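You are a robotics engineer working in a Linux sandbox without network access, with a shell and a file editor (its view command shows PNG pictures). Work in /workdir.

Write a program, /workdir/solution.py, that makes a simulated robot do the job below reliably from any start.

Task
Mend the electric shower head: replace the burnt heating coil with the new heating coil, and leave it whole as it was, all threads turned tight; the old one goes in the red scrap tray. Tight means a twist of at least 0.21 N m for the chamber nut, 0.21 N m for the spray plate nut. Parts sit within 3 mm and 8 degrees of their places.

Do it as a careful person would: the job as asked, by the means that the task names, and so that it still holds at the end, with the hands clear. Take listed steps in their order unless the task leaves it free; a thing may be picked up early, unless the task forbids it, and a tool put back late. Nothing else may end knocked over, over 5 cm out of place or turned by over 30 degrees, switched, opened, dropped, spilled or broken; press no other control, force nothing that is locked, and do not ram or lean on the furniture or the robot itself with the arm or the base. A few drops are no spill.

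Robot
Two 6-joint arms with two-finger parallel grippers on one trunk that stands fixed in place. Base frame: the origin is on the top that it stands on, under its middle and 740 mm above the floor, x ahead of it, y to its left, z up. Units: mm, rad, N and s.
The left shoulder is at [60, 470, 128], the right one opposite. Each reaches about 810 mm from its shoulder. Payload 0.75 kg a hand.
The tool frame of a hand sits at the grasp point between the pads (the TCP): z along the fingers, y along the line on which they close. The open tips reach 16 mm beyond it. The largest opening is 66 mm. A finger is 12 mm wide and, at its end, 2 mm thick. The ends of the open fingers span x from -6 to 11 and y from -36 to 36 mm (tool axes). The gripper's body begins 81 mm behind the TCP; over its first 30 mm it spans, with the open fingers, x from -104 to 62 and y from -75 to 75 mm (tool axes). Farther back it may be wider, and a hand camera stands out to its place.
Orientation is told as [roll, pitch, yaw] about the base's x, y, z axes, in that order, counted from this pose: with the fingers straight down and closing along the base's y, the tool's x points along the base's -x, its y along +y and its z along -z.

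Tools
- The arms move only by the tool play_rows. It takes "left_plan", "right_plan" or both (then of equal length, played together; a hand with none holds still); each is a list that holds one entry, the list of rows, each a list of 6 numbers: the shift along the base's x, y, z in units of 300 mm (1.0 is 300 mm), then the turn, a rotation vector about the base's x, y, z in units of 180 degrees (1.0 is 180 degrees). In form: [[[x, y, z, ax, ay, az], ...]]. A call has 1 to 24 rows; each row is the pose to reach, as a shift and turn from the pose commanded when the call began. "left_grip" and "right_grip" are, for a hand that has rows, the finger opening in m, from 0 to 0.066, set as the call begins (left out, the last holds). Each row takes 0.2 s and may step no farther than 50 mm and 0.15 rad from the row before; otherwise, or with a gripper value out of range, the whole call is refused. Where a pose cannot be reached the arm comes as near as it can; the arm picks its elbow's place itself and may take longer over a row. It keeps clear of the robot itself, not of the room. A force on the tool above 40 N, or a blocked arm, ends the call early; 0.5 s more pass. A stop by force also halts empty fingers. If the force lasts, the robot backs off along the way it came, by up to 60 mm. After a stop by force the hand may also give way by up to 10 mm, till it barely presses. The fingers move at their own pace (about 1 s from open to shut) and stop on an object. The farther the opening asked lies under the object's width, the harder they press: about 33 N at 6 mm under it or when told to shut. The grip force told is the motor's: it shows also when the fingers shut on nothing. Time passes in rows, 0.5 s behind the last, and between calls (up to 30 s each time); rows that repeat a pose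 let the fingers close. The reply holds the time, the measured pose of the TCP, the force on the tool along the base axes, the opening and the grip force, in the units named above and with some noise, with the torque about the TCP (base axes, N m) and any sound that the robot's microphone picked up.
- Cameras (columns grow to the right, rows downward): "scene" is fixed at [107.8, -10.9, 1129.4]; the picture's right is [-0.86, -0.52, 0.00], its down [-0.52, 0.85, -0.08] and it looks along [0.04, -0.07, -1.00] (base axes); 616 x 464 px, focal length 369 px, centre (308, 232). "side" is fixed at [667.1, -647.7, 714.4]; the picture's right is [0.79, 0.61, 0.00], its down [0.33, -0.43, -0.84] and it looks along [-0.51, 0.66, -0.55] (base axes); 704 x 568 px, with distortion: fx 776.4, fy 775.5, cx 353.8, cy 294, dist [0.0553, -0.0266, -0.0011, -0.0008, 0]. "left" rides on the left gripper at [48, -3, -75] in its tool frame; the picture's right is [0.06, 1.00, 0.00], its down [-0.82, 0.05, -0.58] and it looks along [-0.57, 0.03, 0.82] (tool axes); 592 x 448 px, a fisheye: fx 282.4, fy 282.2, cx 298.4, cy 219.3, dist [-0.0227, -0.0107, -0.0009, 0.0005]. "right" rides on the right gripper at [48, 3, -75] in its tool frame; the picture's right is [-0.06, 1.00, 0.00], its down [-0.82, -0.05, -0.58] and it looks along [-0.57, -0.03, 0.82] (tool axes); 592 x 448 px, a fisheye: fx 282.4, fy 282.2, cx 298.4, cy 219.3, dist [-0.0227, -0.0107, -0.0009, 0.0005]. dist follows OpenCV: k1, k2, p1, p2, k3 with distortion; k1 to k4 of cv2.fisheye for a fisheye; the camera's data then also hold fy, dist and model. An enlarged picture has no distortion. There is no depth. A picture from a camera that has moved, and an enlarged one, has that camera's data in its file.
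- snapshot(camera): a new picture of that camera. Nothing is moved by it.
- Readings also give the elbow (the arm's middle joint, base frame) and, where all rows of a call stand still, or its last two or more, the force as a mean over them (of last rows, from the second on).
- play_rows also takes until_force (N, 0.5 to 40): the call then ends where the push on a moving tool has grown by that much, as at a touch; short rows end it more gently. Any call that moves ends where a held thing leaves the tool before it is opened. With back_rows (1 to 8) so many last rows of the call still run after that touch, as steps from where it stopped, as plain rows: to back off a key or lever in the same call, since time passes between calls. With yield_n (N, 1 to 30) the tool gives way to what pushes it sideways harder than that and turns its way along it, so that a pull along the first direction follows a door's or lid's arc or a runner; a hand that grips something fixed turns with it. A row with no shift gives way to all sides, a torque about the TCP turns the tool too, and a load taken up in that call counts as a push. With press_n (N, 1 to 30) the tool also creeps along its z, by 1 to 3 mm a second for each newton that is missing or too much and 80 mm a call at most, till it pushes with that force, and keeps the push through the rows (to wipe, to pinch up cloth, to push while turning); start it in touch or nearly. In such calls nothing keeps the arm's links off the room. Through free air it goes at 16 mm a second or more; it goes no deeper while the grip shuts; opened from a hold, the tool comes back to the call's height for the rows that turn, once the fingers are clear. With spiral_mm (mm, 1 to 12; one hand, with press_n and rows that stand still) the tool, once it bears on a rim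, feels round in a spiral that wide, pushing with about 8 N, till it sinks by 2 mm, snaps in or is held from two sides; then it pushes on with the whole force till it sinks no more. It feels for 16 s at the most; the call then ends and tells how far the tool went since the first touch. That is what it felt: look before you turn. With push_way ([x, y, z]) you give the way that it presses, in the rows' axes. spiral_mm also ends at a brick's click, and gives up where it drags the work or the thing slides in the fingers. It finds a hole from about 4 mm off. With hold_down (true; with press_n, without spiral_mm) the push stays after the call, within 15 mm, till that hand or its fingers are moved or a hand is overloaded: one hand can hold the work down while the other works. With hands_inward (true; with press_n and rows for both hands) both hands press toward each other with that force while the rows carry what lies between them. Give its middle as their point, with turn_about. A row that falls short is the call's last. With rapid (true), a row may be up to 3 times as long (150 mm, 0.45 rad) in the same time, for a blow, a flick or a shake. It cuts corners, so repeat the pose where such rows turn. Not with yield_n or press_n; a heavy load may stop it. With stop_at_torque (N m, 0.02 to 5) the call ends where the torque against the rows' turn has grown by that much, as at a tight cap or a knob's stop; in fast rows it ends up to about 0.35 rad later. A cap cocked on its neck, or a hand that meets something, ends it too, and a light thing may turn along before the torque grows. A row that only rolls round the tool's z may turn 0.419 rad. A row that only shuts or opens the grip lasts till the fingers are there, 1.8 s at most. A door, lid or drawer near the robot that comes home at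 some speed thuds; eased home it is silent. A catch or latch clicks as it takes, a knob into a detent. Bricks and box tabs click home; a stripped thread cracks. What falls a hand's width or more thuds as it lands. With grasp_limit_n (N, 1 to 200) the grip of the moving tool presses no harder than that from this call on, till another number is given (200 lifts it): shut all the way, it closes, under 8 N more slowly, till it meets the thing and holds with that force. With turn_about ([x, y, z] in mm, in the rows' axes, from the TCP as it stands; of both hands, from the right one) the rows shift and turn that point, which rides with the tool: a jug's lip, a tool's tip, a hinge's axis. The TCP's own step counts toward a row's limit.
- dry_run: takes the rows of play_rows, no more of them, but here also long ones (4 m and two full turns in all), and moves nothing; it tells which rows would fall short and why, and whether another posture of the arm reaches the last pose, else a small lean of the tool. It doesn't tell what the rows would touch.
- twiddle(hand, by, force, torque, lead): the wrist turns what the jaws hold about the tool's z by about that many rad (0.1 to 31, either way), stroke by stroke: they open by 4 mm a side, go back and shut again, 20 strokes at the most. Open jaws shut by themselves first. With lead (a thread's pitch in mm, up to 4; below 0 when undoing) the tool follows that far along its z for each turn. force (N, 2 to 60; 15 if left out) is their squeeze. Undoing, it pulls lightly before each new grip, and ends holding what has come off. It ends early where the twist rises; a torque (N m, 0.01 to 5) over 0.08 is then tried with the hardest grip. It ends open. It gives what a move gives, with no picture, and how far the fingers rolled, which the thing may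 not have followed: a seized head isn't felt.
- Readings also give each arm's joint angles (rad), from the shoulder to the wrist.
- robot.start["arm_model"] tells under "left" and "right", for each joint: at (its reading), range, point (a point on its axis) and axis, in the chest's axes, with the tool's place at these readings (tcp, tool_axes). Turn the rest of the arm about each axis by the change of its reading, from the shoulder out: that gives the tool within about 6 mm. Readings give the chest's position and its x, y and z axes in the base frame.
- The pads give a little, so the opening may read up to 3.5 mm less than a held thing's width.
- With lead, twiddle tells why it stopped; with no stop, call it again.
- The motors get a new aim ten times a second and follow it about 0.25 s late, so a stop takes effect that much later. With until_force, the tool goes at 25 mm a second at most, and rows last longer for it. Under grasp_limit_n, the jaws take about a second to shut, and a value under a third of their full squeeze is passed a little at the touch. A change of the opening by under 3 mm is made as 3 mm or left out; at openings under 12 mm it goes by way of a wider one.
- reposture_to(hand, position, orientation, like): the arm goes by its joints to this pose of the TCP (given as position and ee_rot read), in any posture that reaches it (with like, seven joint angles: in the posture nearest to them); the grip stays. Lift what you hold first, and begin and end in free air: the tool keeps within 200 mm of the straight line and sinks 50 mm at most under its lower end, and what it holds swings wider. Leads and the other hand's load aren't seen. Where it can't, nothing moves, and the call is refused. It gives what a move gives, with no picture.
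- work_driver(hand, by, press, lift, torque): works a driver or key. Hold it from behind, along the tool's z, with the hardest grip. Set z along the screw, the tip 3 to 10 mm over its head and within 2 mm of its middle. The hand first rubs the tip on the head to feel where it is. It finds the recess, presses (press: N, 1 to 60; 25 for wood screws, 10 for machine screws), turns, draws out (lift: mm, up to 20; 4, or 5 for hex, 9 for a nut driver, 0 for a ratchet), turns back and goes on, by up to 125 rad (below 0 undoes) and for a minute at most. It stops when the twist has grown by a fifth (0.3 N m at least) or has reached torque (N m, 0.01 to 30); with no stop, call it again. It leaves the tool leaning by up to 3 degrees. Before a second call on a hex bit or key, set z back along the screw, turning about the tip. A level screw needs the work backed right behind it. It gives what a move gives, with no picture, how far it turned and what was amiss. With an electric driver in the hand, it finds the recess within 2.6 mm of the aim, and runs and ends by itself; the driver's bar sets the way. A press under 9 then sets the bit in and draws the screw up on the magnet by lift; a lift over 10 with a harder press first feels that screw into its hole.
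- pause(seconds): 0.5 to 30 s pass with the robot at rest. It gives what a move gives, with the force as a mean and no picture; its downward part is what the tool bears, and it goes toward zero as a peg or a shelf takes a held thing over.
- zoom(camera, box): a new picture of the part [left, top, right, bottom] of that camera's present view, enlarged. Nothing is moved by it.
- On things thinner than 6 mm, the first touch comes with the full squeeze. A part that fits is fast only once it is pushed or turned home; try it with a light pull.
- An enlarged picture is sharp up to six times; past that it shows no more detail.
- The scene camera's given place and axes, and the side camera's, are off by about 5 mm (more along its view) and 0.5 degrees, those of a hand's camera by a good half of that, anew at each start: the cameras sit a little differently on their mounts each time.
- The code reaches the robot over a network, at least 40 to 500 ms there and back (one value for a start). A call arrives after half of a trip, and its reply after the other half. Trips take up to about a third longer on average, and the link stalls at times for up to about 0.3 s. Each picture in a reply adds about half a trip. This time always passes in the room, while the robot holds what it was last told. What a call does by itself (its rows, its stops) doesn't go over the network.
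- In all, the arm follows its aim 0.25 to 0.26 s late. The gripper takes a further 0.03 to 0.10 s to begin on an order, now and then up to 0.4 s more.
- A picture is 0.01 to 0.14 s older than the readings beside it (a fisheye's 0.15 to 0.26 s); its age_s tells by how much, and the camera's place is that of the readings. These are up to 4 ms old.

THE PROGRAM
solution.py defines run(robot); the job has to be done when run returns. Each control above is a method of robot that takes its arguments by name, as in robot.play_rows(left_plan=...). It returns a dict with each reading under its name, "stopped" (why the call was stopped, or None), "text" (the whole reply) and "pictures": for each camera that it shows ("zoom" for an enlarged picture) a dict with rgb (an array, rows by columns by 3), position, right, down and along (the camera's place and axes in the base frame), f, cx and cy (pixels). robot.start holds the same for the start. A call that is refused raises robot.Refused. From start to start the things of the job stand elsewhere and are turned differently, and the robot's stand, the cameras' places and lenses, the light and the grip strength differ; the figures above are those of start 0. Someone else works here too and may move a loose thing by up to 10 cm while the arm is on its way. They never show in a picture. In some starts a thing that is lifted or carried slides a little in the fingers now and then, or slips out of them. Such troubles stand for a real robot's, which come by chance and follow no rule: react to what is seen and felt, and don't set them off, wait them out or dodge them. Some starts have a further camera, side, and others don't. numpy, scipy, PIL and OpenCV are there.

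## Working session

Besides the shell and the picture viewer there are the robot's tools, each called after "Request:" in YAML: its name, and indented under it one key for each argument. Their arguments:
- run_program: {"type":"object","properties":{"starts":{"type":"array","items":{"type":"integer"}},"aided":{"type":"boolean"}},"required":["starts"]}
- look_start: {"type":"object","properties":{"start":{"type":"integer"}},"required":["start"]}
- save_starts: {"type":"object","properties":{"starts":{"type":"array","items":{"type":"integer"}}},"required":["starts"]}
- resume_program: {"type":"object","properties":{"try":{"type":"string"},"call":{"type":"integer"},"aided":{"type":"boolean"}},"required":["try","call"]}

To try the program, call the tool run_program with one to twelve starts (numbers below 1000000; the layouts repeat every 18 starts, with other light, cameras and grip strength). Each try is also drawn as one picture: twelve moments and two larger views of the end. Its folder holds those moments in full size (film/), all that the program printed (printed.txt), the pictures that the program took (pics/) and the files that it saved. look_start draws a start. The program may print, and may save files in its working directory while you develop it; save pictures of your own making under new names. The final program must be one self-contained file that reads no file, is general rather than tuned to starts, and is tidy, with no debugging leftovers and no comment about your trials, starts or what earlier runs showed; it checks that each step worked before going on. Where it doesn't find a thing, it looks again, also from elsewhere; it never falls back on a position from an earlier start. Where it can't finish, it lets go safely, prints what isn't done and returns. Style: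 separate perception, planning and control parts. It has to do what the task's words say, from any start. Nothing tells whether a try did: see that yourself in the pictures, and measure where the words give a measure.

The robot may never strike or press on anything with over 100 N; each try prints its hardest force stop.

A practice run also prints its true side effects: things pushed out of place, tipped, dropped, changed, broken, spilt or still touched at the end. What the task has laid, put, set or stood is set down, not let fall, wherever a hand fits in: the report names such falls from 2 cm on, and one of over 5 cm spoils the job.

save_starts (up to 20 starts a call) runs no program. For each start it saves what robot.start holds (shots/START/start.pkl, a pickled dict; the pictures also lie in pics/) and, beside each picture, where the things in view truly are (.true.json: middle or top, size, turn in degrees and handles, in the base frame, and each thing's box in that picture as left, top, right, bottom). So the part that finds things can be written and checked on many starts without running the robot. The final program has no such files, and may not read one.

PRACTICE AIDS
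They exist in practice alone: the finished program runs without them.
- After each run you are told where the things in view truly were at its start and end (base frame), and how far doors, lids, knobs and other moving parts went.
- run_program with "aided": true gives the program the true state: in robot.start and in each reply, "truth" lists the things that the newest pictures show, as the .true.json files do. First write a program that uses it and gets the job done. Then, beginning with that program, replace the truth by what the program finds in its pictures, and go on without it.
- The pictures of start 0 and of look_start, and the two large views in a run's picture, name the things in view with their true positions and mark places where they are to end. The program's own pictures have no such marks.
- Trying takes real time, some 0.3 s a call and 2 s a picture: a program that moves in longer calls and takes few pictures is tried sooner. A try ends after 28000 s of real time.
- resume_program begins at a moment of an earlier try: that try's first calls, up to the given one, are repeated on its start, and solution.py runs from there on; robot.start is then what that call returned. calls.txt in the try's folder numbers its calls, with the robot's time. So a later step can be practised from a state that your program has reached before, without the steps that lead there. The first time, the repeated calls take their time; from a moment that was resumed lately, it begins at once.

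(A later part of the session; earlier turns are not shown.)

```bash
cd /workdir && cat src/50_arm.py
```

```text
# =============================================================================
# Control: one arm
# =============================================================================

OPEN, FULL_SQUEEZE = 66.0, 200.0
LATTICE = np.mgrid[-1:1:13j, -1:1:13j, -1:1:13j].reshape(3, -1).T


class Arm:
    """Moves a hand to true poses, allowing for the calibration and for the joints' friction."""

    # Reading less aim of each joint after it has moved forward, and backward; refined as the arm works.
    SLACK = np.array([[-2, 4, 4, -2, -6, -2], [2, 21, 18, 2, 1, 2]]) / 1000
    SLACK_DRIFT = np.array([18, 25, 20, 10, 12, 12]) / 1000
    STIFFNESS = np.array([43, 175, 175, 10, 37, 9]) * 1e3  # N mm / rad
    REST = 4  # rows that the joints need to creep to their place

    def __init__(self, robot, side):
        start = robot.start
        self.robot, self.side = robot, side
        self.kinematics = Kinematics(start["arm_model"][side], np.array(start["chest position"]))
        self.shoulder = self.kinematics.points[1]
        self.lens = View(start["pictures"][side])
        self.calibration = Calibration(self.kinematics, self.kinematics.home.inverse() * self.lens.pose)
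        self.slack, self.heard = self.SLACK.copy(), ""
        self.load = self.grasp = None  # the part in the hand, and its pose in the tool's frame
        self.other = None
        self._read(start)
        self.aim, self.aim_exact = self.q - self.slack.mean(0), False

    def _ask(self, control, **arguments):
        try:
            return getattr(self.robot, control)(**arguments)
        except self.robot.Refused as refusal:
            raise Trouble(f"the robot refuses: {refusal}") from refusal

    def _read(self, reply):
        roll, pitch, yaw = reply[self.side + "_ee_rot"]
        told = Pose(reply[self.side + "_position"],
                    turn([0, 0, yaw]) @ turn([0, pitch, 0]) @ turn([roll, 0, 0]) @ FINGERS_DOWN)
        self.q = self._joints_at(told, self.kinematics.angles(reply[self.side + "_joint angles"]))
        self.width = reply[self.side + "_width"]
        self.twist = float(np.dot(reply[self.side + "_ft_torque"], told.axis))
        self.stopped = reply.get("stopped") or ("out of reach" if "out of reach" in reply.get("text", "") else "")
        self.heard += str(reply.get("heard", ""))

    def _joints_at(self, told, seed):
        q = self.kinematics.inverse(told, seed)
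        return q if q is not None and np.abs(q - seed).max() < 0.08 else seed

    # --- poses

    @property
    def pose(self):
        return self.calibration.tool(self.q)

    @property
    def pitch(self):
        return angle_between(self.pose.axis, -UP)

    def facing(self, point):
        """The yaw at which the hand faces away from its shoulder."""
        return bearing(point - self.shoulder)

    def over(self, point, z, roll=0.0, pitch=0.0):
        """The hand over a point, facing away from its shoulder, then rolled anticlockwise from above."""
        return Pose(at_height(point, z), tool_axes(self.facing(point), pitch, -roll))

    def plumb(self, point):
        """The hand at a point, fingers straight down, and rolled as it is now."""
        return Pose(point, turn_onto(self.pose.axis, -UP) @ self.pose.R)

    def posture(self, goal, wrist):
        """Joint readings for a pose, with the wrist bent down (1) or up (-1)."""
        q = self.calibration.joints(goal, np.array([self.facing(goal.p), -0.2, 2.0, 0, 0.9 * wrist, 0]))
        require(self.kinematics.allows(q) and abs(q[3]) < 1.5, f"the {self.side} hand can't reach {goal.p.round()}")
        return q

    # --- pictures

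    def look(self, box=None):
        """A picture of the hand's camera, or of a part of it enlarged, with the camera's true pose."""
        if box is None:
            view = View(self._ask("snapshot", camera=self.side)["pictures"][self.side])
        else:
            view = View(self._ask("zoom", camera=self.side, box=box)["pictures"]["zoom"])
        self.q = self._joints_at(view.pose * self.calibration.told_mount.inverse(), self.q)
        view.pose = self.pose * self.calibration.mount
        return view

    def look_at(self, centre, radius):
        """An enlarged picture of a ball."""
        self.lens.pose = self.pose * self.calibration.mount
        return self.look(self.lens.box_round(centre, radius))

    def sight(self, part, guess, reach, rise=0.0, tilt=0.005):
        return find_part(self.look_at(guess.p, part.radius + reach + 8), part, guess, reach, rise, tilt)

    # --- rows

    def _in_rows(self, aims):
        """The aims, with more between them where a step is too long for one row."""
        rows = []
        for before, after in zip([self.aim, *aims], aims):
            here, there = self.kinematics.forward(before), self.kinematics.forward(after)
            longest_turn = 0.41 if np.array_equal(before[:5], after[:5]) else 0.14
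            count = max(norm(there.p - here.p) / 45, norm(turn_vector(there.R @ here.R.T)) / longest_turn, 1)
            rows += list(np.linspace(before, after, int(np.ceil(count)) + 1)[1:])
        return rows

    def play(self, aims, grip=None, **options):
        """Play joint aims as rows; tells whether all of them ran."""
        aims = self._in_rows(aims)
        if grip is not None:
            options[self.side + "_grip"] = float(np.clip(grip, 0, OPEN)) / 1000
        for first in range(0, len(aims), 24):
            origin, batch = self.kinematics.forward(self.aim), aims[first:first + 24]
            rows = [np.r_[(pose.p - origin.p) / 300, turn_vector(pose.R @ origin.R.T) / np.pi].tolist()
                    for pose in map(self.kinematics.forward, batch)]
            self._read(self._ask("play_rows", **{self.side + "_plan": [rows]}, **options))
            if self.stopped:
                self.aim, self.aim_exact = self.q, False
                return False
            self.aim = batch[-1]
        return True

    def restate_aim(self):
        """Give the aim as a pose of its own: rows count from the last command, which a stop leaves unknown."""
        pose = self.kinematics.forward(self.aim)
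        R = pose.R @ FINGERS_DOWN
        angles = np.array([np.arctan2(R[2, 1], R[2, 2]), -np.arcsin(R[2, 0]), np.arctan2(R[1, 0], R[0, 0])])
        self.aim_exact = True
        with suppress(Trouble):
            self._read(self._ask("reposture_to", hand=self.side, position=pose.p.tolist(), orientation=angles.tolist(),
                                 like=np.insert(self.aim * self.kinematics.signs, 2, 0).tolist()))

    def _learn_slack(self, ways):
        """Take in how far the joints trail after they were driven forward (1), backward (-1) or not (0)."""
        trail, width = self.q - self.aim, self.SLACK[1] - self.SLACK[0]
        low = np.where(ways == 0, np.clip(self.slack[0], trail - 1.6 * width, trail), trail - width * (ways < 0))
        high = np.where(ways == 0, np.clip(self.slack[1], trail, trail + 1.6 * width), trail + width * (ways > 0))
        self.slack = np.clip([low, high], self.SLACK - self.SLACK_DRIFT, self.SLACK + self.SLACK_DRIFT)

    # --- moves

    def _follow(self, path, grip=None, rest=False, touching=False):
        """Run along joint readings, each joint's aim leading it by its slack."""
        trail, aims = path[0] - self.aim, []
        for before, after in zip(path, path[1:]):
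            trail = np.clip(trail - 6 * (after - before), *self.slack)
            aims.append(after - trail)
        done = self.play(aims + aims[-1:] * (self.REST * rest), grip)
        require(done or touching, f"the {self.side} hand was stopped: {self.stopped}")
        if rest and not touching:
            ways = (trail <= self.slack[0]) * 1 - (trail >= self.slack[1])
            self._learn_slack(np.where(np.abs(path[-1] - path[max(-4, -len(path))]) > 0.006, ways, 0))

    def move(self, *poses, pace=25.0, **options):
        """Go along straight lines through the poses, pace mm a row."""
        origin, path = self.pose, [self.q]
        for goal in poses:
            swing = norm(turn_vector(goal.R @ origin.R.T))
            count = int(np.ceil(max(norm(goal.p - origin.p) / pace, swing / min(0.11, pace / 80), 1)))
            for k in range(1, count + 1):
                q = self.calibration.joints(origin.towards(goal, k / count), path[-1])
                require(self.kinematics.allows(q, -0.04) and np.abs(q - path[-1]).max() < 0.6,
                        f"the {self.side} hand can't reach {goal.p.round()}")
                path.append(q)
            origin = goal
        self._follow(path, **options)

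    def swing(self, q):
        """Go by the joints to these readings."""
        here, there = self.pose, self.calibration.tool(q)
        count = max(norm(there.p - here.p) / 28, norm(turn_vector(there.R @ here.R.T)) / 0.1,
                    np.abs(q - self.q)[:5].max() / 0.11, 1)
        self._follow(list(np.linspace(self.q, q, int(np.ceil(count)) + 1)))

    def roll(self, to, step=0.4, wait=0, hold=0, **options):
        """Turn the last joint alone to an aim, with so many still rows before and after."""
        count = max(1, int(np.ceil(abs(to - self.aim[5]) / step)))
        angles = [*[self.aim[5]] * wait, *np.linspace(self.aim[5], to, count + 1)[1:], *[to] * hold]
        return self.play([np.r_[self.aim[:5], angle] for angle in angles], **options)

    def nudge(self, goal, point=np.zeros(3), height_weight=0.5, touching=False):
        """A small, exact step of a point of the tool. The aim is only shifted: the arm takes turns inexactly."""
        pose, jacobian = self.kinematics.jacobian(self.q + self.calibration.errors[:6])
        levers = jacobian[:3] + np.cross(jacobian[3:].T, pose.R @ point).T
        per_shift = np.linalg.inv(jacobian)[:, :3]
        miss = goal.apply(point) - self.pose.apply(point)
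        lean = turn_vector(turn_onto(pose.axis, goal.axis))
        across_tool = np.eye(3) - np.outer(pose.axis, pose.axis)
        shift = miss
        for spread in (9.0, 3.0, 1.0, 0.3):
            shifts = shift + spread * LATTICE
            aims = self.aim + shifts @ per_shift.T
            steps = np.clip(self.q, aims + self.slack[0], aims + self.slack[1]) - self.q
            cost = ((((steps @ levers.T - miss) * [1, 1, height_weight]) ** 2).sum(1)
                    + (((steps @ jacobian[3:].T @ across_tool - lean) * 20) ** 2).sum(1) + 1e-3 * (shifts ** 2).sum(1))
            shift = shifts[cost.argmin()]
        aim = self._joints_at(self.kinematics.forward(self.aim).shifted(shift), self.aim + per_shift @ shift)
        before = self.q
        require(self.play([aim] * (1 + self.REST)), f"the {self.side} hand was stopped: {self.stopped}")
        if not touching:
            self._learn_slack(np.where(np.abs(self.q - before) > 0.002, np.sign(self.q - before), 0))

    def settle(self, goal, across=0.8, height=1.3, tries=4, point=np.zeros(3)):
        """Correct the pose until a point of the tool is where the goal has it, or nearly."""
        for _ in range(tries):
            miss = goal.apply(point) - self.pose.apply(point)
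            if norm(miss) > 8 or angle_between(self.pose.axis, goal.axis) > 0.025:
                self.move(goal, pace=8, rest=True)
            elif radii(miss) > across or abs(miss[2]) > height:
                self.nudge(goal, point, across / height)
            else:
                break

    def reach(self, goal, **tolerances):
        """Go the last short way to a pose, exactly."""
        self.move(goal, pace=8, rest=True)
        self.settle(goal, **tolerances)
        require(norm(goal.p - self.pose.p) < 5, f"something is in the {self.side} hand's way")

    def rise(self, z, pace=12):
        if self.pose.p[2] < z - 4:
            self.move(Pose(at_height(self.pose.p, z), self.pose.R), pace=pace)

    def travel(self, goal, top=TRAVEL_HEIGHT):
        """Go up to a height, across, and down to the goal. An empty hand opens on the way."""
        turned = norm(turn_vector(goal.R @ self.pose.R.T)) > 0.1
        if norm(goal.p - self.pose.p) < 4 and not turned and self.aim_exact:
            return
        if radii(goal.p - self.pose.p) < 25 and not turned:
            top = goal.p[2]
        self.rise(top)
        if not self.aim_exact:
            self.restate_aim()
        if abs(self.aim[5]) > 1.7:
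            self.roll(0)
        above = Pose(at_height(goal.p, max(top, goal.p[2])), goal.R)
        descends = above.p[2] > goal.p[2] + 1
        self.move(*plan_arc(self.shoulder, self.pose, above), pace=30, rest=not descends,
                  grip=None if self.load else OPEN)
        if descends:
            self.move(goal, pace=12, rest=True)

    def _folded(self, facing):
        return self.over(self.shoulder + 240 * heading(facing), 320)

    def retire(self, facing):
        """Draw the arm back and up, out of the way, to face one way."""
        if self.q[4] < 0.15:
            present = self.facing(self.pose.p)
            self.swing(self.posture(self.over(self.pose.p - 20 * heading(present), self.pose.p[2] + 72,
                                              pitch=self.pitch), -1))
            self.swing(self.posture(self._folded(present), 1))
        self.travel(self._folded(facing))

    def make_room(self):
        """Have the other arm let go and draw back."""
        self.other.let_go()
        self.other.retire(0)

    def reach_from_side(self, goal):
        """Go to a pose with the fingers raised well forward, which takes the wrist over to its other side."""
        facing = self.facing(goal.p)
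        self.retire(facing)
        self.swing(self.posture(goal.shifted(72 * UP - 20 * heading(facing)), -1))
        self.move(goal.shifted(28 * UP), pace=12, rest=True)
        self.reach(goal, across=1.5, height=2, tries=3)

    def bear_down(self, force, start=None):
        """Press straight down (pull up, if negative) with about this force, from these readings."""
        q = self.q if start is None else start
        aim = q - self.slack.mean(0) - self.kinematics.jacobian(q)[1][2] * force / self.STIFFNESS
        aim[[0, 3, 5]] = self.aim[[0, 3, 5]]
        count = 2 + int(norm(self.kinematics.forward(aim).p - self.kinematics.forward(self.aim).p) / 10)
        return self.play([*np.linspace(self.aim, aim, count + 1)[1:], aim])

    def lower(self, z):
        """Go straight down to a height, or until something is in the way."""
        start = self.pose
        for height in np.linspace(start.p[2], z, 2 + int(max(start.p[2] - z, 0) / 8))[1:]:
            self.move(Pose(at_height(start.p, height), start.R), pace=4, touching=True)
            if self.stopped or self.pose.p[2] > height + 8:
                break

    # --- fingers

    def grip(self, opening, **options):
        """Set the fingers' opening with the hand at rest."""
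        self.play([self.aim], opening, **options)
        for _ in range(4):
            before = self.width
            if abs(before - opening) < 1.5:
                break
            self.play([self.aim] * 2)
            if abs(self.width - before) < 0.3:
                break

    def holds(self, width):
        return abs(self.width - width) < min(5.5, width / 2)

    def clasp(self, width, squeeze=FULL_SQUEEZE):
        self.grip(0, grasp_limit_n=float(squeeze))
        require(self.holds(width), f"the {self.side} hand has missed its grip")

    def take(self, part, place, grip=None):
        """Grip a part that has this pose: from straight above, unless a pose of the tool is given."""
        self.reach(grip or self.over(place.p, place.p[2] + part.hold))
        self.clasp(part.width, part.squeeze)
        self.load, self.grasp = part, self.pose.inverse() * place

    def check_load(self):
        require(self.holds(self.load.width), f"the {self.load.name} has slipped out")

    def let_go(self):
        self.load = None
        if self.width < OPEN - 2:
            self.grip(OPEN)
```

```bash
cd /workdir && cat src/60_lookout.py
```

```text
# =============================================================================
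# Control: looking for things, and keeping track of them
# =============================================================================

class Lookout:
    """Takes the cameras to where they show a thing, and notes what they have shown."""

    def __init__(self, robot, arms):
        self.robot, self.arms = robot, arms
        self.bench = Bench()
        self.head = None  # at the stud's foot, with x along the pipe
        self.tray = None
        self.places = {}  # the pose of each part that is not on the stud

    def nearest_arm(self, point):
        return min(self.arms, key=lambda arm: radii(point - arm.shoulder))

    def obstacles(self, but):
        return [(self.tray.p, 85), *((place.p, part.radius) for part, place in self.places.items() if part is not but)]

    # --- from afar

    def scene_view(self):
        for arm in self.arms:
            arm.retire(0)
        view = View(self.robot.snapshot(camera="scene")["pictures"]["scene"])
        self.bench = Bench()
        self.bench.take_in(view)
        return view

    def hand_views(self, arm):
        for share in (0.45, 0.75, 1.05):
            arm.retire(share * arm.facing(BENCH_MIDDLE))
            view = arm.look()
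            self.bench.take_in(view)
            yield view
        arm.retire(0)

    def wide_views(self):
        """Views of the whole table, one after another for as long as more are wanted."""
        yield self.scene_view()
        for arm in self.arms:
            yield from self.hand_views(arm)

    def views_round(self, arm, point):
        """Views of a place from both sides, past what the hand holds, and then wide ones."""
        aside = np.cross(UP, heading(arm.facing(point)))
        for side in sorted((aside, -aside), key=lambda way: radii(point + way - arm.pose.p)):
            arm.travel(viewpoint(arm, point + 140 * side, 200))
            yield arm.look()
        yield from self.wide_views()

    def seek_tray(self, views):
        for view in views:
            tray = find_tray(view, BENCH_MIDDLE, BENCH_HALF)
            if tray:
                self.tray = tray
                return
        raise Trouble("the scrap tray isn't to be seen")

    def in_tray(self, part):
        return part in self.places and all(np.abs(self.tray.inverse().apply(self.places[part].p)[:2]) < [52, 37])

    # --- the head

    def calibrate(self, arm, doubt):
        """Look at the spray plate from several stances, and fit the arm's errors; tells whether they fit."""
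        arm.calibration.errors = np.zeros(15)
        anchor = plate = upright(self.head.p, PLATE.top)
        sightings, misfit = [], np.inf
        for back, z, roll, pitch, lean in SURVEY_STANCES:
            arm.travel(survey_stance(arm, plate.p, back, z, pitch, lean), top=0)
            if roll:
                arm.roll(roll, hold=2)
            view = arm.look()
            found = match_holes(view, PLATE.holes, plate, 25 if sightings else 50)
            if found:
                anchor = anchor if sightings else upright(anchor.p, PLATE.top, found[0].yaw)
                sightings.append((arm.q, view, *found[1:]))
                plate, misfit = arm.calibration.fit(sightings, anchor, doubt)
            elif not sightings:
                break
        if len(sightings) < 5 or misfit > 0.7:
            arm.calibration.errors = np.zeros(15)
            return False
        self.head = upright(plate.p, 0, self.head.yaw)
        return True

    def seek_head(self):
        """Find the head on the table; gives the arm that is nearest to it, calibrated."""
        for view in self.wide_views():
            for place in filter(self.bench.surrounds, find_heads(view, BENCH_MIDDLE, BENCH_HALF - 40)):
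                self.head = upright(place, 0, find_pipe([view], place) or 0.0)
                arm = self.nearest_arm(place)
                if self.calibrate(arm, doubt=10):
                    return arm
                arm.retire(0)
        raise Trouble("the shower head isn't to be seen")

    def _note_head(self, view, reach):
        """Find the widest part of the head that lies open to view."""
        for part in (PLATE, BOWL, BODY):
            found = find_part(view, part, upright(self.head.p, part.top), reach)
            if found:
                self.head = upright(view.levelled(found.p, part.top), 0, self.head.yaw)
                return True
        return False

    def sight_head(self, arm):
        """Note where the head stands and which way its pipe points."""
        for reach, spin in ((25, 0), (130, 0), (130, 2.1), (130, -2.1)):
            beside = self.head.p + 45 * heading(self.head.yaw + spin) + 10 * heading(arm.facing(self.head.p))
            arm.travel(viewpoint(arm, beside, 210))
            if self._note_head(arm.look_at(at_height(self.head.p, 80), reach + 70), reach):
                pipe = find_pipe([arm.look()], self.head.p)
                if pipe is not None:
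                    self.head = upright(self.head.p, 0, pipe)
                    return
        raise Trouble("the shower head isn't to be seen")

    def sight_stud(self, arm):
        """Note from close by where the stud is; gives the view."""
        for _ in range(2):
            arm.travel(arm.over(self.head.p, SIGHT_HEIGHT))
            view = arm.look_at(at_height(self.head.p, 90), 68)
            if self._note_head(view, 12):
                tip = find_tip(view, at_height(self.head.p, STUD_TIP))
                self.head = self.head if tip is None else upright(tip, 0, self.head.yaw)
                return view
            self.sight_head(arm)
        raise Trouble("the stud isn't to be seen")

    # --- the parts

    def sight_on_stud(self, arm, part):
        """The pose of a part at or near its seat, or None."""
        view = self.sight_stud(arm)
        guess = upright(self.head.p, part.top + 2)
        found = find_part(view, part, guess, 6, 4)
        for roll in (1.2, -1.2):
            if not found:
                arm.roll(roll, hold=2)
                found = arm.sight(part, guess, 6, 4)
        if found:
            self.places.pop(part, None)
        return found

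    def _guesses(self, arm, part):
        """Where a part may stand on the table: where it was left, or wherever wider looks show the like of it."""
        if part in self.places:
            yield self.places[part]
        middle = self.places.get(part, self.head).p
        for offset in (np.zeros(3), *circle(150, 0, 4)):
            arm.travel(viewpoint(arm, middle + offset, 200))
            found = arm.sight(part, upright(middle + offset, part.height), 130, 4)
            if found and all(radii(found.p - point) > 25 for point, _ in self.obstacles(part)[1:]):
                yield found

    def sight_on_table(self, arm, part):
        """The pose of a part that stands upright off the head, or None."""
        for guess in self._guesses(arm, part):
            low = max(85, guess.p[2] + part.hold + 45)
            arm.travel(arm.over(guess.p, SIGHT_HEIGHT if radii(guess.p - self.head.p) < 105 else low))
            found = arm.sight(part, upright(guess.p, guess.p[2]), 18, 4)
            if found and radii(found.p - self.head.p) > 20:
                self.places[part] = found
                return found
        return None

    def locate(self, arm, part):
        """The pose of a part, on the stud or off it; it is sought first where it was left."""
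        searches = [self.sight_on_stud, self.sight_on_table]
        for search in reversed(searches) if part in self.places else searches:
            found = search(arm, part)
            if found:
                return found
        raise Trouble(f"the {part.name} isn't to be seen")

    def _new_coil_guesses(self):
        if NEW_COIL in self.places:
            yield self.places[NEW_COIL].apply([0, 0, -NEW_COIL.height / 2])
        for view in self.wide_views():
            for place in find_places(view, NEW_COIL, BENCH_MIDDLE, BENCH_HALF):
                in_reach = 120 < radii(place - self.nearest_arm(place).shoulder) < 500
                if in_reach and self.bench.surrounds(place) and radii(place - self.head.p) > 70:
                    yield place

    def examine_new_coil(self):
        """Find the new coil on the table, standing or not; gives the arm that is over it."""
        for place in self._new_coil_guesses():
            arm = self.nearest_arm(place)
            arm.make_room()
            arm.travel(arm.over(place, SIGHT_HEIGHT if radii(place - self.head.p) < 130 else 120))
            views = []
            for roll in (0.9, -0.9):
                arm.roll(roll, hold=2)
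                views.append(arm.look_at(place, 60))
            coil = fit_coil(views, place)
            if coil:
                self.places[NEW_COIL] = coil
                return arm
            arm.retire(0)
        raise Trouble("the new coil isn't to be seen")
```

```bash
cd /workdir && cat src/70_repair.py
```

```text
# =============================================================================
# Control: the repair
# =============================================================================

STROKE = 2.85  # the wrist rolls this far each way at a nut
NUT_CLEAR = 44.0  # the opening at which it rolls back
TIGHT = 0.29  # N m beyond the wrist's own friction; the task asks for 0.21
PECKS = (np.zeros(3), *circle(1.9, 0, 6), *circle(3.4, 0, 6) @ turn(UP * np.pi / 6))
ATTEMPTS = 4


class Repair:
    """One arm, the holder, steadies the head by its pipe and changes the coils; the worker handles the covers."""

    def __init__(self, robot):
        self.arms = self.worker, self.holder = Arm(robot, "left"), Arm(robot, "right")
        self.worker.other, self.holder.other = self.holder, self.worker
        self.seen = Lookout(robot, self.arms)
        self.porter = None  # the arm that is nearest to where the head belongs
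        self.home = self.site = None
        self.coil_loose = False

    def steps(self):
        """Each step first looks how things stand, so that it can be begun again."""
        steps = [("find the shower head and the scrap tray", self.find_things),
                 ("bring the head to where both hands reach it", self.set_up),
                 ("stand the new coil ready", self.stand_new_coil)]
        steps += [(f"take off the {part.name}", partial(self.remove, part)) for part in COVERS]
        steps += [("put the burnt coil in the scrap tray", self.scrap_old_coil),
                  ("fit the new coil", self.fit_new_coil)]
        for part in reversed(COVERS):
            steps.append((f"put the {part.name} back", partial(self.refit, part)))
            if part.thread:
                steps.append((f"tighten the {part.name}", partial(self.screw_down, part)))
        return [*steps, ("put the head back in its place", self.finish)]

    def carry_out(self, steps):
        for index, (task, step) in enumerate(steps):
            if not any(self.attempt(task, step) for _ in range(ATTEMPTS)):
                print("Not done:", "; ".join(task for task, _ in steps[index:]))
                return
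        print("The shower head is mended.")

    def attempt(self, task, step):
        try:
            step()
            return True
        except Trouble as trouble:
            print(f"While trying to {task}: {trouble}")
        for arm in sorted(self.arms, key=lambda arm: arm.pitch):
            with suppress(Trouble):
                self.unload(arm)
            with suppress(Trouble):
                arm.let_go()
                arm.retire(0)
        return False

    # --- carrying parts

    def unload(self, arm):
        """Set down whatever a hand still carries, or note where it was lost."""
        part = arm.load
        if part and arm.holds(part.width):
            with suppress(Trouble):
                self.set_down(arm, self.spot_for(arm, part))
        if arm.load:
            self.seen.places[part] = upright(arm.pose.p, part.height)
            if arm.holds(part.width):
                arm.lower(part.height + part.hold)

    def spot_for(self, arm, part, near=None, berth=95):
        near = (self.site.p + arm.shoulder) / 2 if near is None else near
        obstacles = [*self.seen.obstacles(part), *holder_lane(self.site), (self.seen.head.p, berth)]
        with suppress(Trouble):
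            return self.seen.bench.free_spot(arm, part.radius, near, obstacles)
        for _ in self.seen.hand_views(arm):
            pass
        return self.seen.bench.free_spot(arm, part.radius, near, obstacles)

    def set_down(self, arm, spot):
        part = arm.load
        goal = arm.over(spot, spot[2] + part.height + part.hold - 1.5)
        arm.travel(goal.shifted(18 * UP), passing_height(part))
        arm.check_load()
        arm.move(goal, pace=4, rest=True, touching=True)
        self.seen.places[part] = upright(spot, spot[2] + part.height)
        arm.let_go()

    def comes_free(self, arm):
        """Lift the held part a little. If the head comes along, set it down again and let go."""
        start, landmark = arm.pose, PLATE if arm.load is PLATE_NUT else BODY
        arm.move(start.shifted(18 * UP), pace=4, rest=True, touching=True)
        arm.check_load()
        found = find_part(arm.look(), landmark, upright(self.seen.head.p, landmark.top), 10)
        if found and found.p[2] < landmark.top + 5 and arm.pose.p[2] > start.p[2] + 8:
            return True
        arm.move(start, pace=4, rest=True, touching=True)
        arm.let_go()
        return False

    def draw_off(self, arm):
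        """Draw the held part up and off the stud."""
        arm.rise(passing_height(arm.load), pace=8)
        arm.check_load()

    def thread_on(self, arm):
        """Feel the held part onto the stud, slide it down to its seat or its thread, and let go."""
        part, stud = arm.load, self.seen.head.p
        arm.travel(arm.over(stud, passing_height(part)), passing_height(part))
        arm.check_load()
        held = arm.sight(part, arm.pose * arm.grasp, 7, 4, 0.01)
        require(held, f"the {part.name} isn't to be seen in the hand")
        mouth = arm.pose.inverse().apply(held.apply(-part.mouth * UP))
        axes = turn_onto(held.axis, UP) @ arm.pose.R if part.holes else arm.over(stud, 0).R

        def mouth_at(point, z):
            return Pose(at_height(point, z) - axes @ mouth, axes)

        def depth_under(level):
            return level - arm.pose.apply(mouth)[2]

        def enters(point, level):
            arm.move(mouth_at(point, level + 9), pace=6, rest=True)
            arm.settle(mouth_at(point, level + 3.5), across=0.5, height=1.5, tries=3, point=mouth)
            arm.nudge(mouth_at(point, level - 7), mouth, touching=True)
            if 1.2 < depth_under(level) < 3.8:
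                arm.bear_down(9)
            return depth_under(level) >= 3.8

        seat = part.top - part.mouth + part.thread
        for level in (STUD_TIP, STUD_STEP):
            if seat < level:
                require(any(enters(stud + offset, level) for offset in PECKS), f"the {part.name} won't go on the stud")
        if not part.thread:
            arm.move(mouth_at(stud, seat - 2), pace=5, rest=True, touching=True)
            require(depth_under(seat) > -12, f"the {part.name} sticks on the stud")
        self.seen.places.pop(part, None)
        arm.let_go()

    # --- the head as a whole

    def carry_head(self, arm, goal):
        """Lift the head by its top nut, or else by its stud, and set it down at the goal."""
        if PLATE_NUT in self.seen.places:
            self.seen.sight_stud(arm)
            tops = [part.top for part in COVERS if part not in self.seen.places]
            top, width = at_height(self.seen.head.p, max([104.5, *tops]) + 17.5), STUD_WIDTH
        else:
            nut = self.seen.sight_on_stud(arm, PLATE_NUT)
            require(nut and nut.p[2] < PLATE_NUT.top + 3, "the head has no handle to carry it by")
            top, width = at_height(nut.p, PLATE_NUT.top + PLATE_NUT.hold), PLATE_NUT.width
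        way = plan_carry(arm, upright(top, 0, self.seen.head.yaw), goal, top[2])
        arm.move(Pose(at_height(top, SIGHT_HEIGHT), way[0].R), rest=True)
        arm.reach(way[0])
        arm.clasp(width)
        try:
            arm.move(way[0].shifted(11 * UP), pace=4, rest=True)
            arm.move(*(pose.shifted(11 * UP) for pose in way[1:]), pace=9, rest=True)
            arm.settle(way[-1].shifted(11 * UP), across=1.5, height=3, tries=2)
        finally:
            self.seen.head = upright(arm.pose.p, 0, self.seen.head.yaw + arm.pose.yaw - way[0].yaw)
            if arm.holds(width):
                arm.move(arm.plumb(at_height(arm.pose.p, top[2] - 1)), pace=3, rest=True, touching=True)
            arm.let_go()

    def bring_head(self, arm, goal, slack):
        """See to it that the head stands within some mm of a goal, and its pipe's end too."""
        arm.make_room()
        for carried in range(4):
            self.seen.sight_head(arm)
            head = self.seen.head
            if max(radii(head.p - goal.p), 130 * abs(wrap(head.yaw - goal.yaw))) < slack * (1 + carried / 2):
                return
            require(carried < 3, "the head won't stand where it should")
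            self.carry_head(arm, goal)

    def hold_pipe(self):
        arm = self.holder
        if not (arm.pitch > 0.9 and arm.holds(2 * PIPE_RADIUS)):
            self.bring_head(arm, self.site, 20)
            arm.reach_from_side(pipe_grip(arm, self.seen.head))
            arm.clasp(2 * PIPE_RADIUS)

    # --- nuts

    def centre_on(self, nut, place, roll):
        """Roll to where the strokes begin, and go down round a nut; gives the TCP's place for the work."""
        arm = self.worker
        arm.roll(roll, hold=2)
        from_behind = arm.sight(nut, place, 5, 4) or place
        target = at_height((place.p + from_behind.p) / 2, nut.top + nut.hold)
        arm.reach(arm.plumb(target), across=0.6)
        return target

    def wind_back(self, target, roll):
        arm = self.worker
        require(arm.roll(roll, grip=NUT_CLEAR, wait=3, hold=1), "the open fingers catch on something")
        arm.settle(arm.plumb(target), across=1.2, height=2, tries=2)

    def unscrew(self, nut, place, strokes):
        """Undo a nut by so many strokes, and take hold of it."""
        arm = self.worker
        target = self.centre_on(nut, place, -STROKE)
        arm.clasp(nut.width)
        arm.roll(0.5 - STROKE, step=0.05)
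        for next_roll in [-STROKE] * (strokes - 1) + [0]:
            require(arm.roll(STROKE, grip=0, wait=4) and arm.holds(nut.width), f"the {nut.name} can't be turned")
            self.wind_back(target, next_roll)
        arm.take(nut, upright(target, nut.top + nut.thread), arm.plumb(target + nut.thread * UP))

    def turns_tight(self, nut, target):
        """Turn a nut on by small steps; tells whether the twist has reached its mark."""
        arm = self.worker
        arm.grip(NUT_CLEAR)
        self.wind_back(target, 1.5)

        def twist_after_step():
            arm.roll(arm.aim[5] - 0.05, hold=1)
            return -arm.twist

        friction = np.median([twist_after_step() for _ in range(4)])
        arm.clasp(nut.width)
        twists, tight = [0.0], False
        while not tight and len(twists) < 30:
            twists.append(twist_after_step() - friction)
            tight = np.mean(twists[-2:]) > TIGHT or np.sum(twists[-8:]) / 8 > TIGHT - 0.04
        arm.roll(arm.q[5])
        return tight

    def screw_down(self, nut):
        arm = self.worker
        self.hold_pipe()
        place = self.put_on(arm, nut)
        target = self.centre_on(nut, place, STROKE)
        for stroke in range(12):
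            arm.clasp(nut.width)
            if stroke < 2:
                arm.bear_down(5)
            far_from_seat = place.p[2] - nut.top - stroke * STROKE / np.pi > 3
            if not arm.roll(-STROKE, step=0.4 if far_from_seat else 0.24, stop_at_torque=0.1):
                if self.turns_tight(nut, target):
                    break
            self.wind_back(target, STROKE)
        else:
            raise Trouble(f"the {nut.name} doesn't come tight")
        arm.let_go()
        place = self.seen.sight_on_stud(arm, nut)
        require(place and place.p[2] < nut.top + 3, f"the {nut.name} isn't down on its seat")

    # --- coils

    def stand_new_coil(self):
        """See to it that the new coil stands upright, clear of where the holder works."""
        for _ in range(6):
            arm = self.seen.examine_new_coil()
            coil = self.seen.places[NEW_COIL]
            if coil.tilt < 0.1 and all(radii(coil.p - point) > size + 25 for point, size in holder_lane(self.site)):
                return arm
            spot = self.spot_for(arm, NEW_COIL, coil.apply([0, 0, -20]), berth=175 if coil.tilt > 0.8 else 95)
            take, put = plan_coil_move(arm, coil, spot)
            arm.move(Pose(take.p - 55 * take.axis, take.R), pace=15, rest=True)
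            arm.take(NEW_COIL, coil, take)
            arm.rise(take.p[2] + 45, pace=8)
            arm.move(*plan_arc(arm.shoulder, arm.pose, put.shifted(50 * UP)), pace=12)
            arm.move(put.shifted(14 * UP), pace=10, rest=True)
            arm.check_load()
            arm.move(put.shifted(-UP), pace=4, rest=True, touching=True)
            self.seen.places[NEW_COIL] = put * arm.grasp
            arm.let_go()
            arm.move(Pose(put.p - 60 * put.axis, put.R), pace=10)
        raise Trouble("the new coil won't stand")

    def pull_old_coil(self):
        """The worker holds the head down by its stud while the holder pulls the coil off its contacts."""
        worker, holder = self.worker, self.holder
        self.hold_pipe()
        self.seen.sight_stud(worker)
        worker.reach_from_side(stud_grip(worker, self.seen.head))
        worker.clasp(STUD_WIDTH)
        holder.let_go()
        facing = holder.facing(self.seen.head.p)
        holder.retire(facing)
        holder.travel(holder.over(self.seen.head.p - 45 * heading(facing), 117, pitch=np.radians(30)), 137)
        coil = holder.sight(OLD_COIL, upright(self.seen.head.p, OLD_COIL.top), 10)
        require(coil, "the burnt coil isn't to be seen")
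        holder.reach(holder.over(coil.p, OLD_COIL.top - 3, pitch=np.radians(30)), across=1, height=1.5)
        holder.clasp(OLD_COIL.width)
        worker_start, holder_start, height, holder.heard = worker.q, holder.q, holder.pose.p[2], ""
        for force in (6, *range(9, 26, 2)):
            if not (worker.bear_down(force + 1, worker_start) and holder.bear_down(-force, holder_start)):
                break
            self.coil_loose = "pop" in holder.heard or holder.pose.p[2] > height + 3
            if self.coil_loose:
                break
        holder.bear_down(0, holder_start)
        worker.bear_down(0, worker_start)
        for arm in (holder, worker):
            arm.let_go()
            arm.retire(arm.facing(self.seen.head.p))
        require(self.coil_loose, "the burnt coil won't come loose")

    def scrap_old_coil(self):
        arm = self.holder
        if not self.coil_loose:
            self.pull_old_coil()
        arm.make_room()
        coil = self.seen.locate(arm, OLD_COIL)
        if self.seen.in_tray(OLD_COIL):
            return
        arm.take(OLD_COIL, coil)
        if OLD_COIL not in self.seen.places:
            self.coil_loose = self.comes_free(arm)
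            require(self.coil_loose, "the burnt coil is still fast")
        self.draw_off(arm)
        self.seen.seek_tray(self.seen.views_round(arm, self.seen.tray.p))
        self.set_down(arm, at_height(self.seen.tray.p, TRAY_FLOOR))
        self.seen.locate(arm, OLD_COIL)
        require(self.seen.in_tray(OLD_COIL), "the burnt coil isn't in the tray")

    def fit_new_coil(self):
        arm = self.holder
        if radii(self.seen.places.get(NEW_COIL, self.seen.head).p - self.seen.head.p) > BODY.radius:
            arm = self.stand_new_coil()
        arm.make_room()
        arm.heard = ""
        coil = self.put_on(arm, NEW_COIL)
        touch = max(coil.p[2] - 1, NEW_COIL.top + 1) + 15
        arm.move(arm.over(coil.p, touch + 12), pace=10, rest=True)
        arm.grip(19)
        arm.reach(arm.over(coil.p, touch + 3), across=1, height=1.5)
        start = arm.q
        for force in (8, 12, 15, 18, 20, 22, 24):
            if not arm.bear_down(force, start) or "snap" in arm.heard:
                break
        arm.bear_down(0, start)
        arm.let_go()
        if "snap" not in arm.heard:
            arm.take(NEW_COIL, self.put_on(arm, NEW_COIL))
            require(not self.comes_free(arm), "the new coil hasn't snapped home")

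    # --- the steps

    def find_things(self):
        self.seen.seek_tray(self.seen.wide_views())
        self.holder = self.seen.nearest_arm(self.seen.tray.p)
        self.worker = self.holder.other
        self.porter = self.seen.seek_head()
        self.seen.sight_head(self.porter)
        self.home, self.site = self.seen.head, work_site(self.seen.head, self.holder)

    def set_up(self):
        self.bring_head(self.porter, self.site, 15)
        self.porter.retire(0)
        require(self.seen.calibrate(self.porter.other, doubt=3), "the pictures of the spray plate don't agree")

    def remove(self, part):
        arm = self.worker
        self.hold_pipe()
        place = self.seen.locate(arm, part)
        if part in self.seen.places:
            return
        if part.thread:
            self.unscrew(part, place, int(np.ceil((part.thread + 0.6) * np.pi / STROKE)))
        else:
            arm.take(part, place)
        require(part.holes or self.comes_free(arm), f"the {part.name} doesn't come off")
        self.draw_off(arm)
        self.set_down(arm, self.spot_for(arm, part))
        self.seen.locate(arm, part)
        require(part in self.seen.places, f"the {part.name} is still on the stud")

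    def put_on(self, arm, part):
        """See to it that a part sits on the stud, at its seat or on its thread; gives its pose."""
        for _ in range(3):
            if part in self.seen.places:
                self.seen.sight_stud(arm)
            place = self.seen.locate(arm, part)
            if part not in self.seen.places and place.p[2] < part.top + part.thread + 3.5:
                return place
            arm.take(part, place)
            arm.rise(arm.pose.p[2] + 20, pace=6)
            self.thread_on(arm)
        raise Trouble(f"the {part.name} won't go down to its seat")

    def refit(self, part):
        self.hold_pipe()
        self.put_on(self.worker, part)

    def finish(self):
        self.worker.retire(0)
        self.holder.let_go()
        self.holder.retire(0)
        self.bring_head(self.porter, self.home, 10)
        self.porter.retire(0)


def run(robot):
    repair = Repair(robot)
    repair.carry_out(repair.steps())
```

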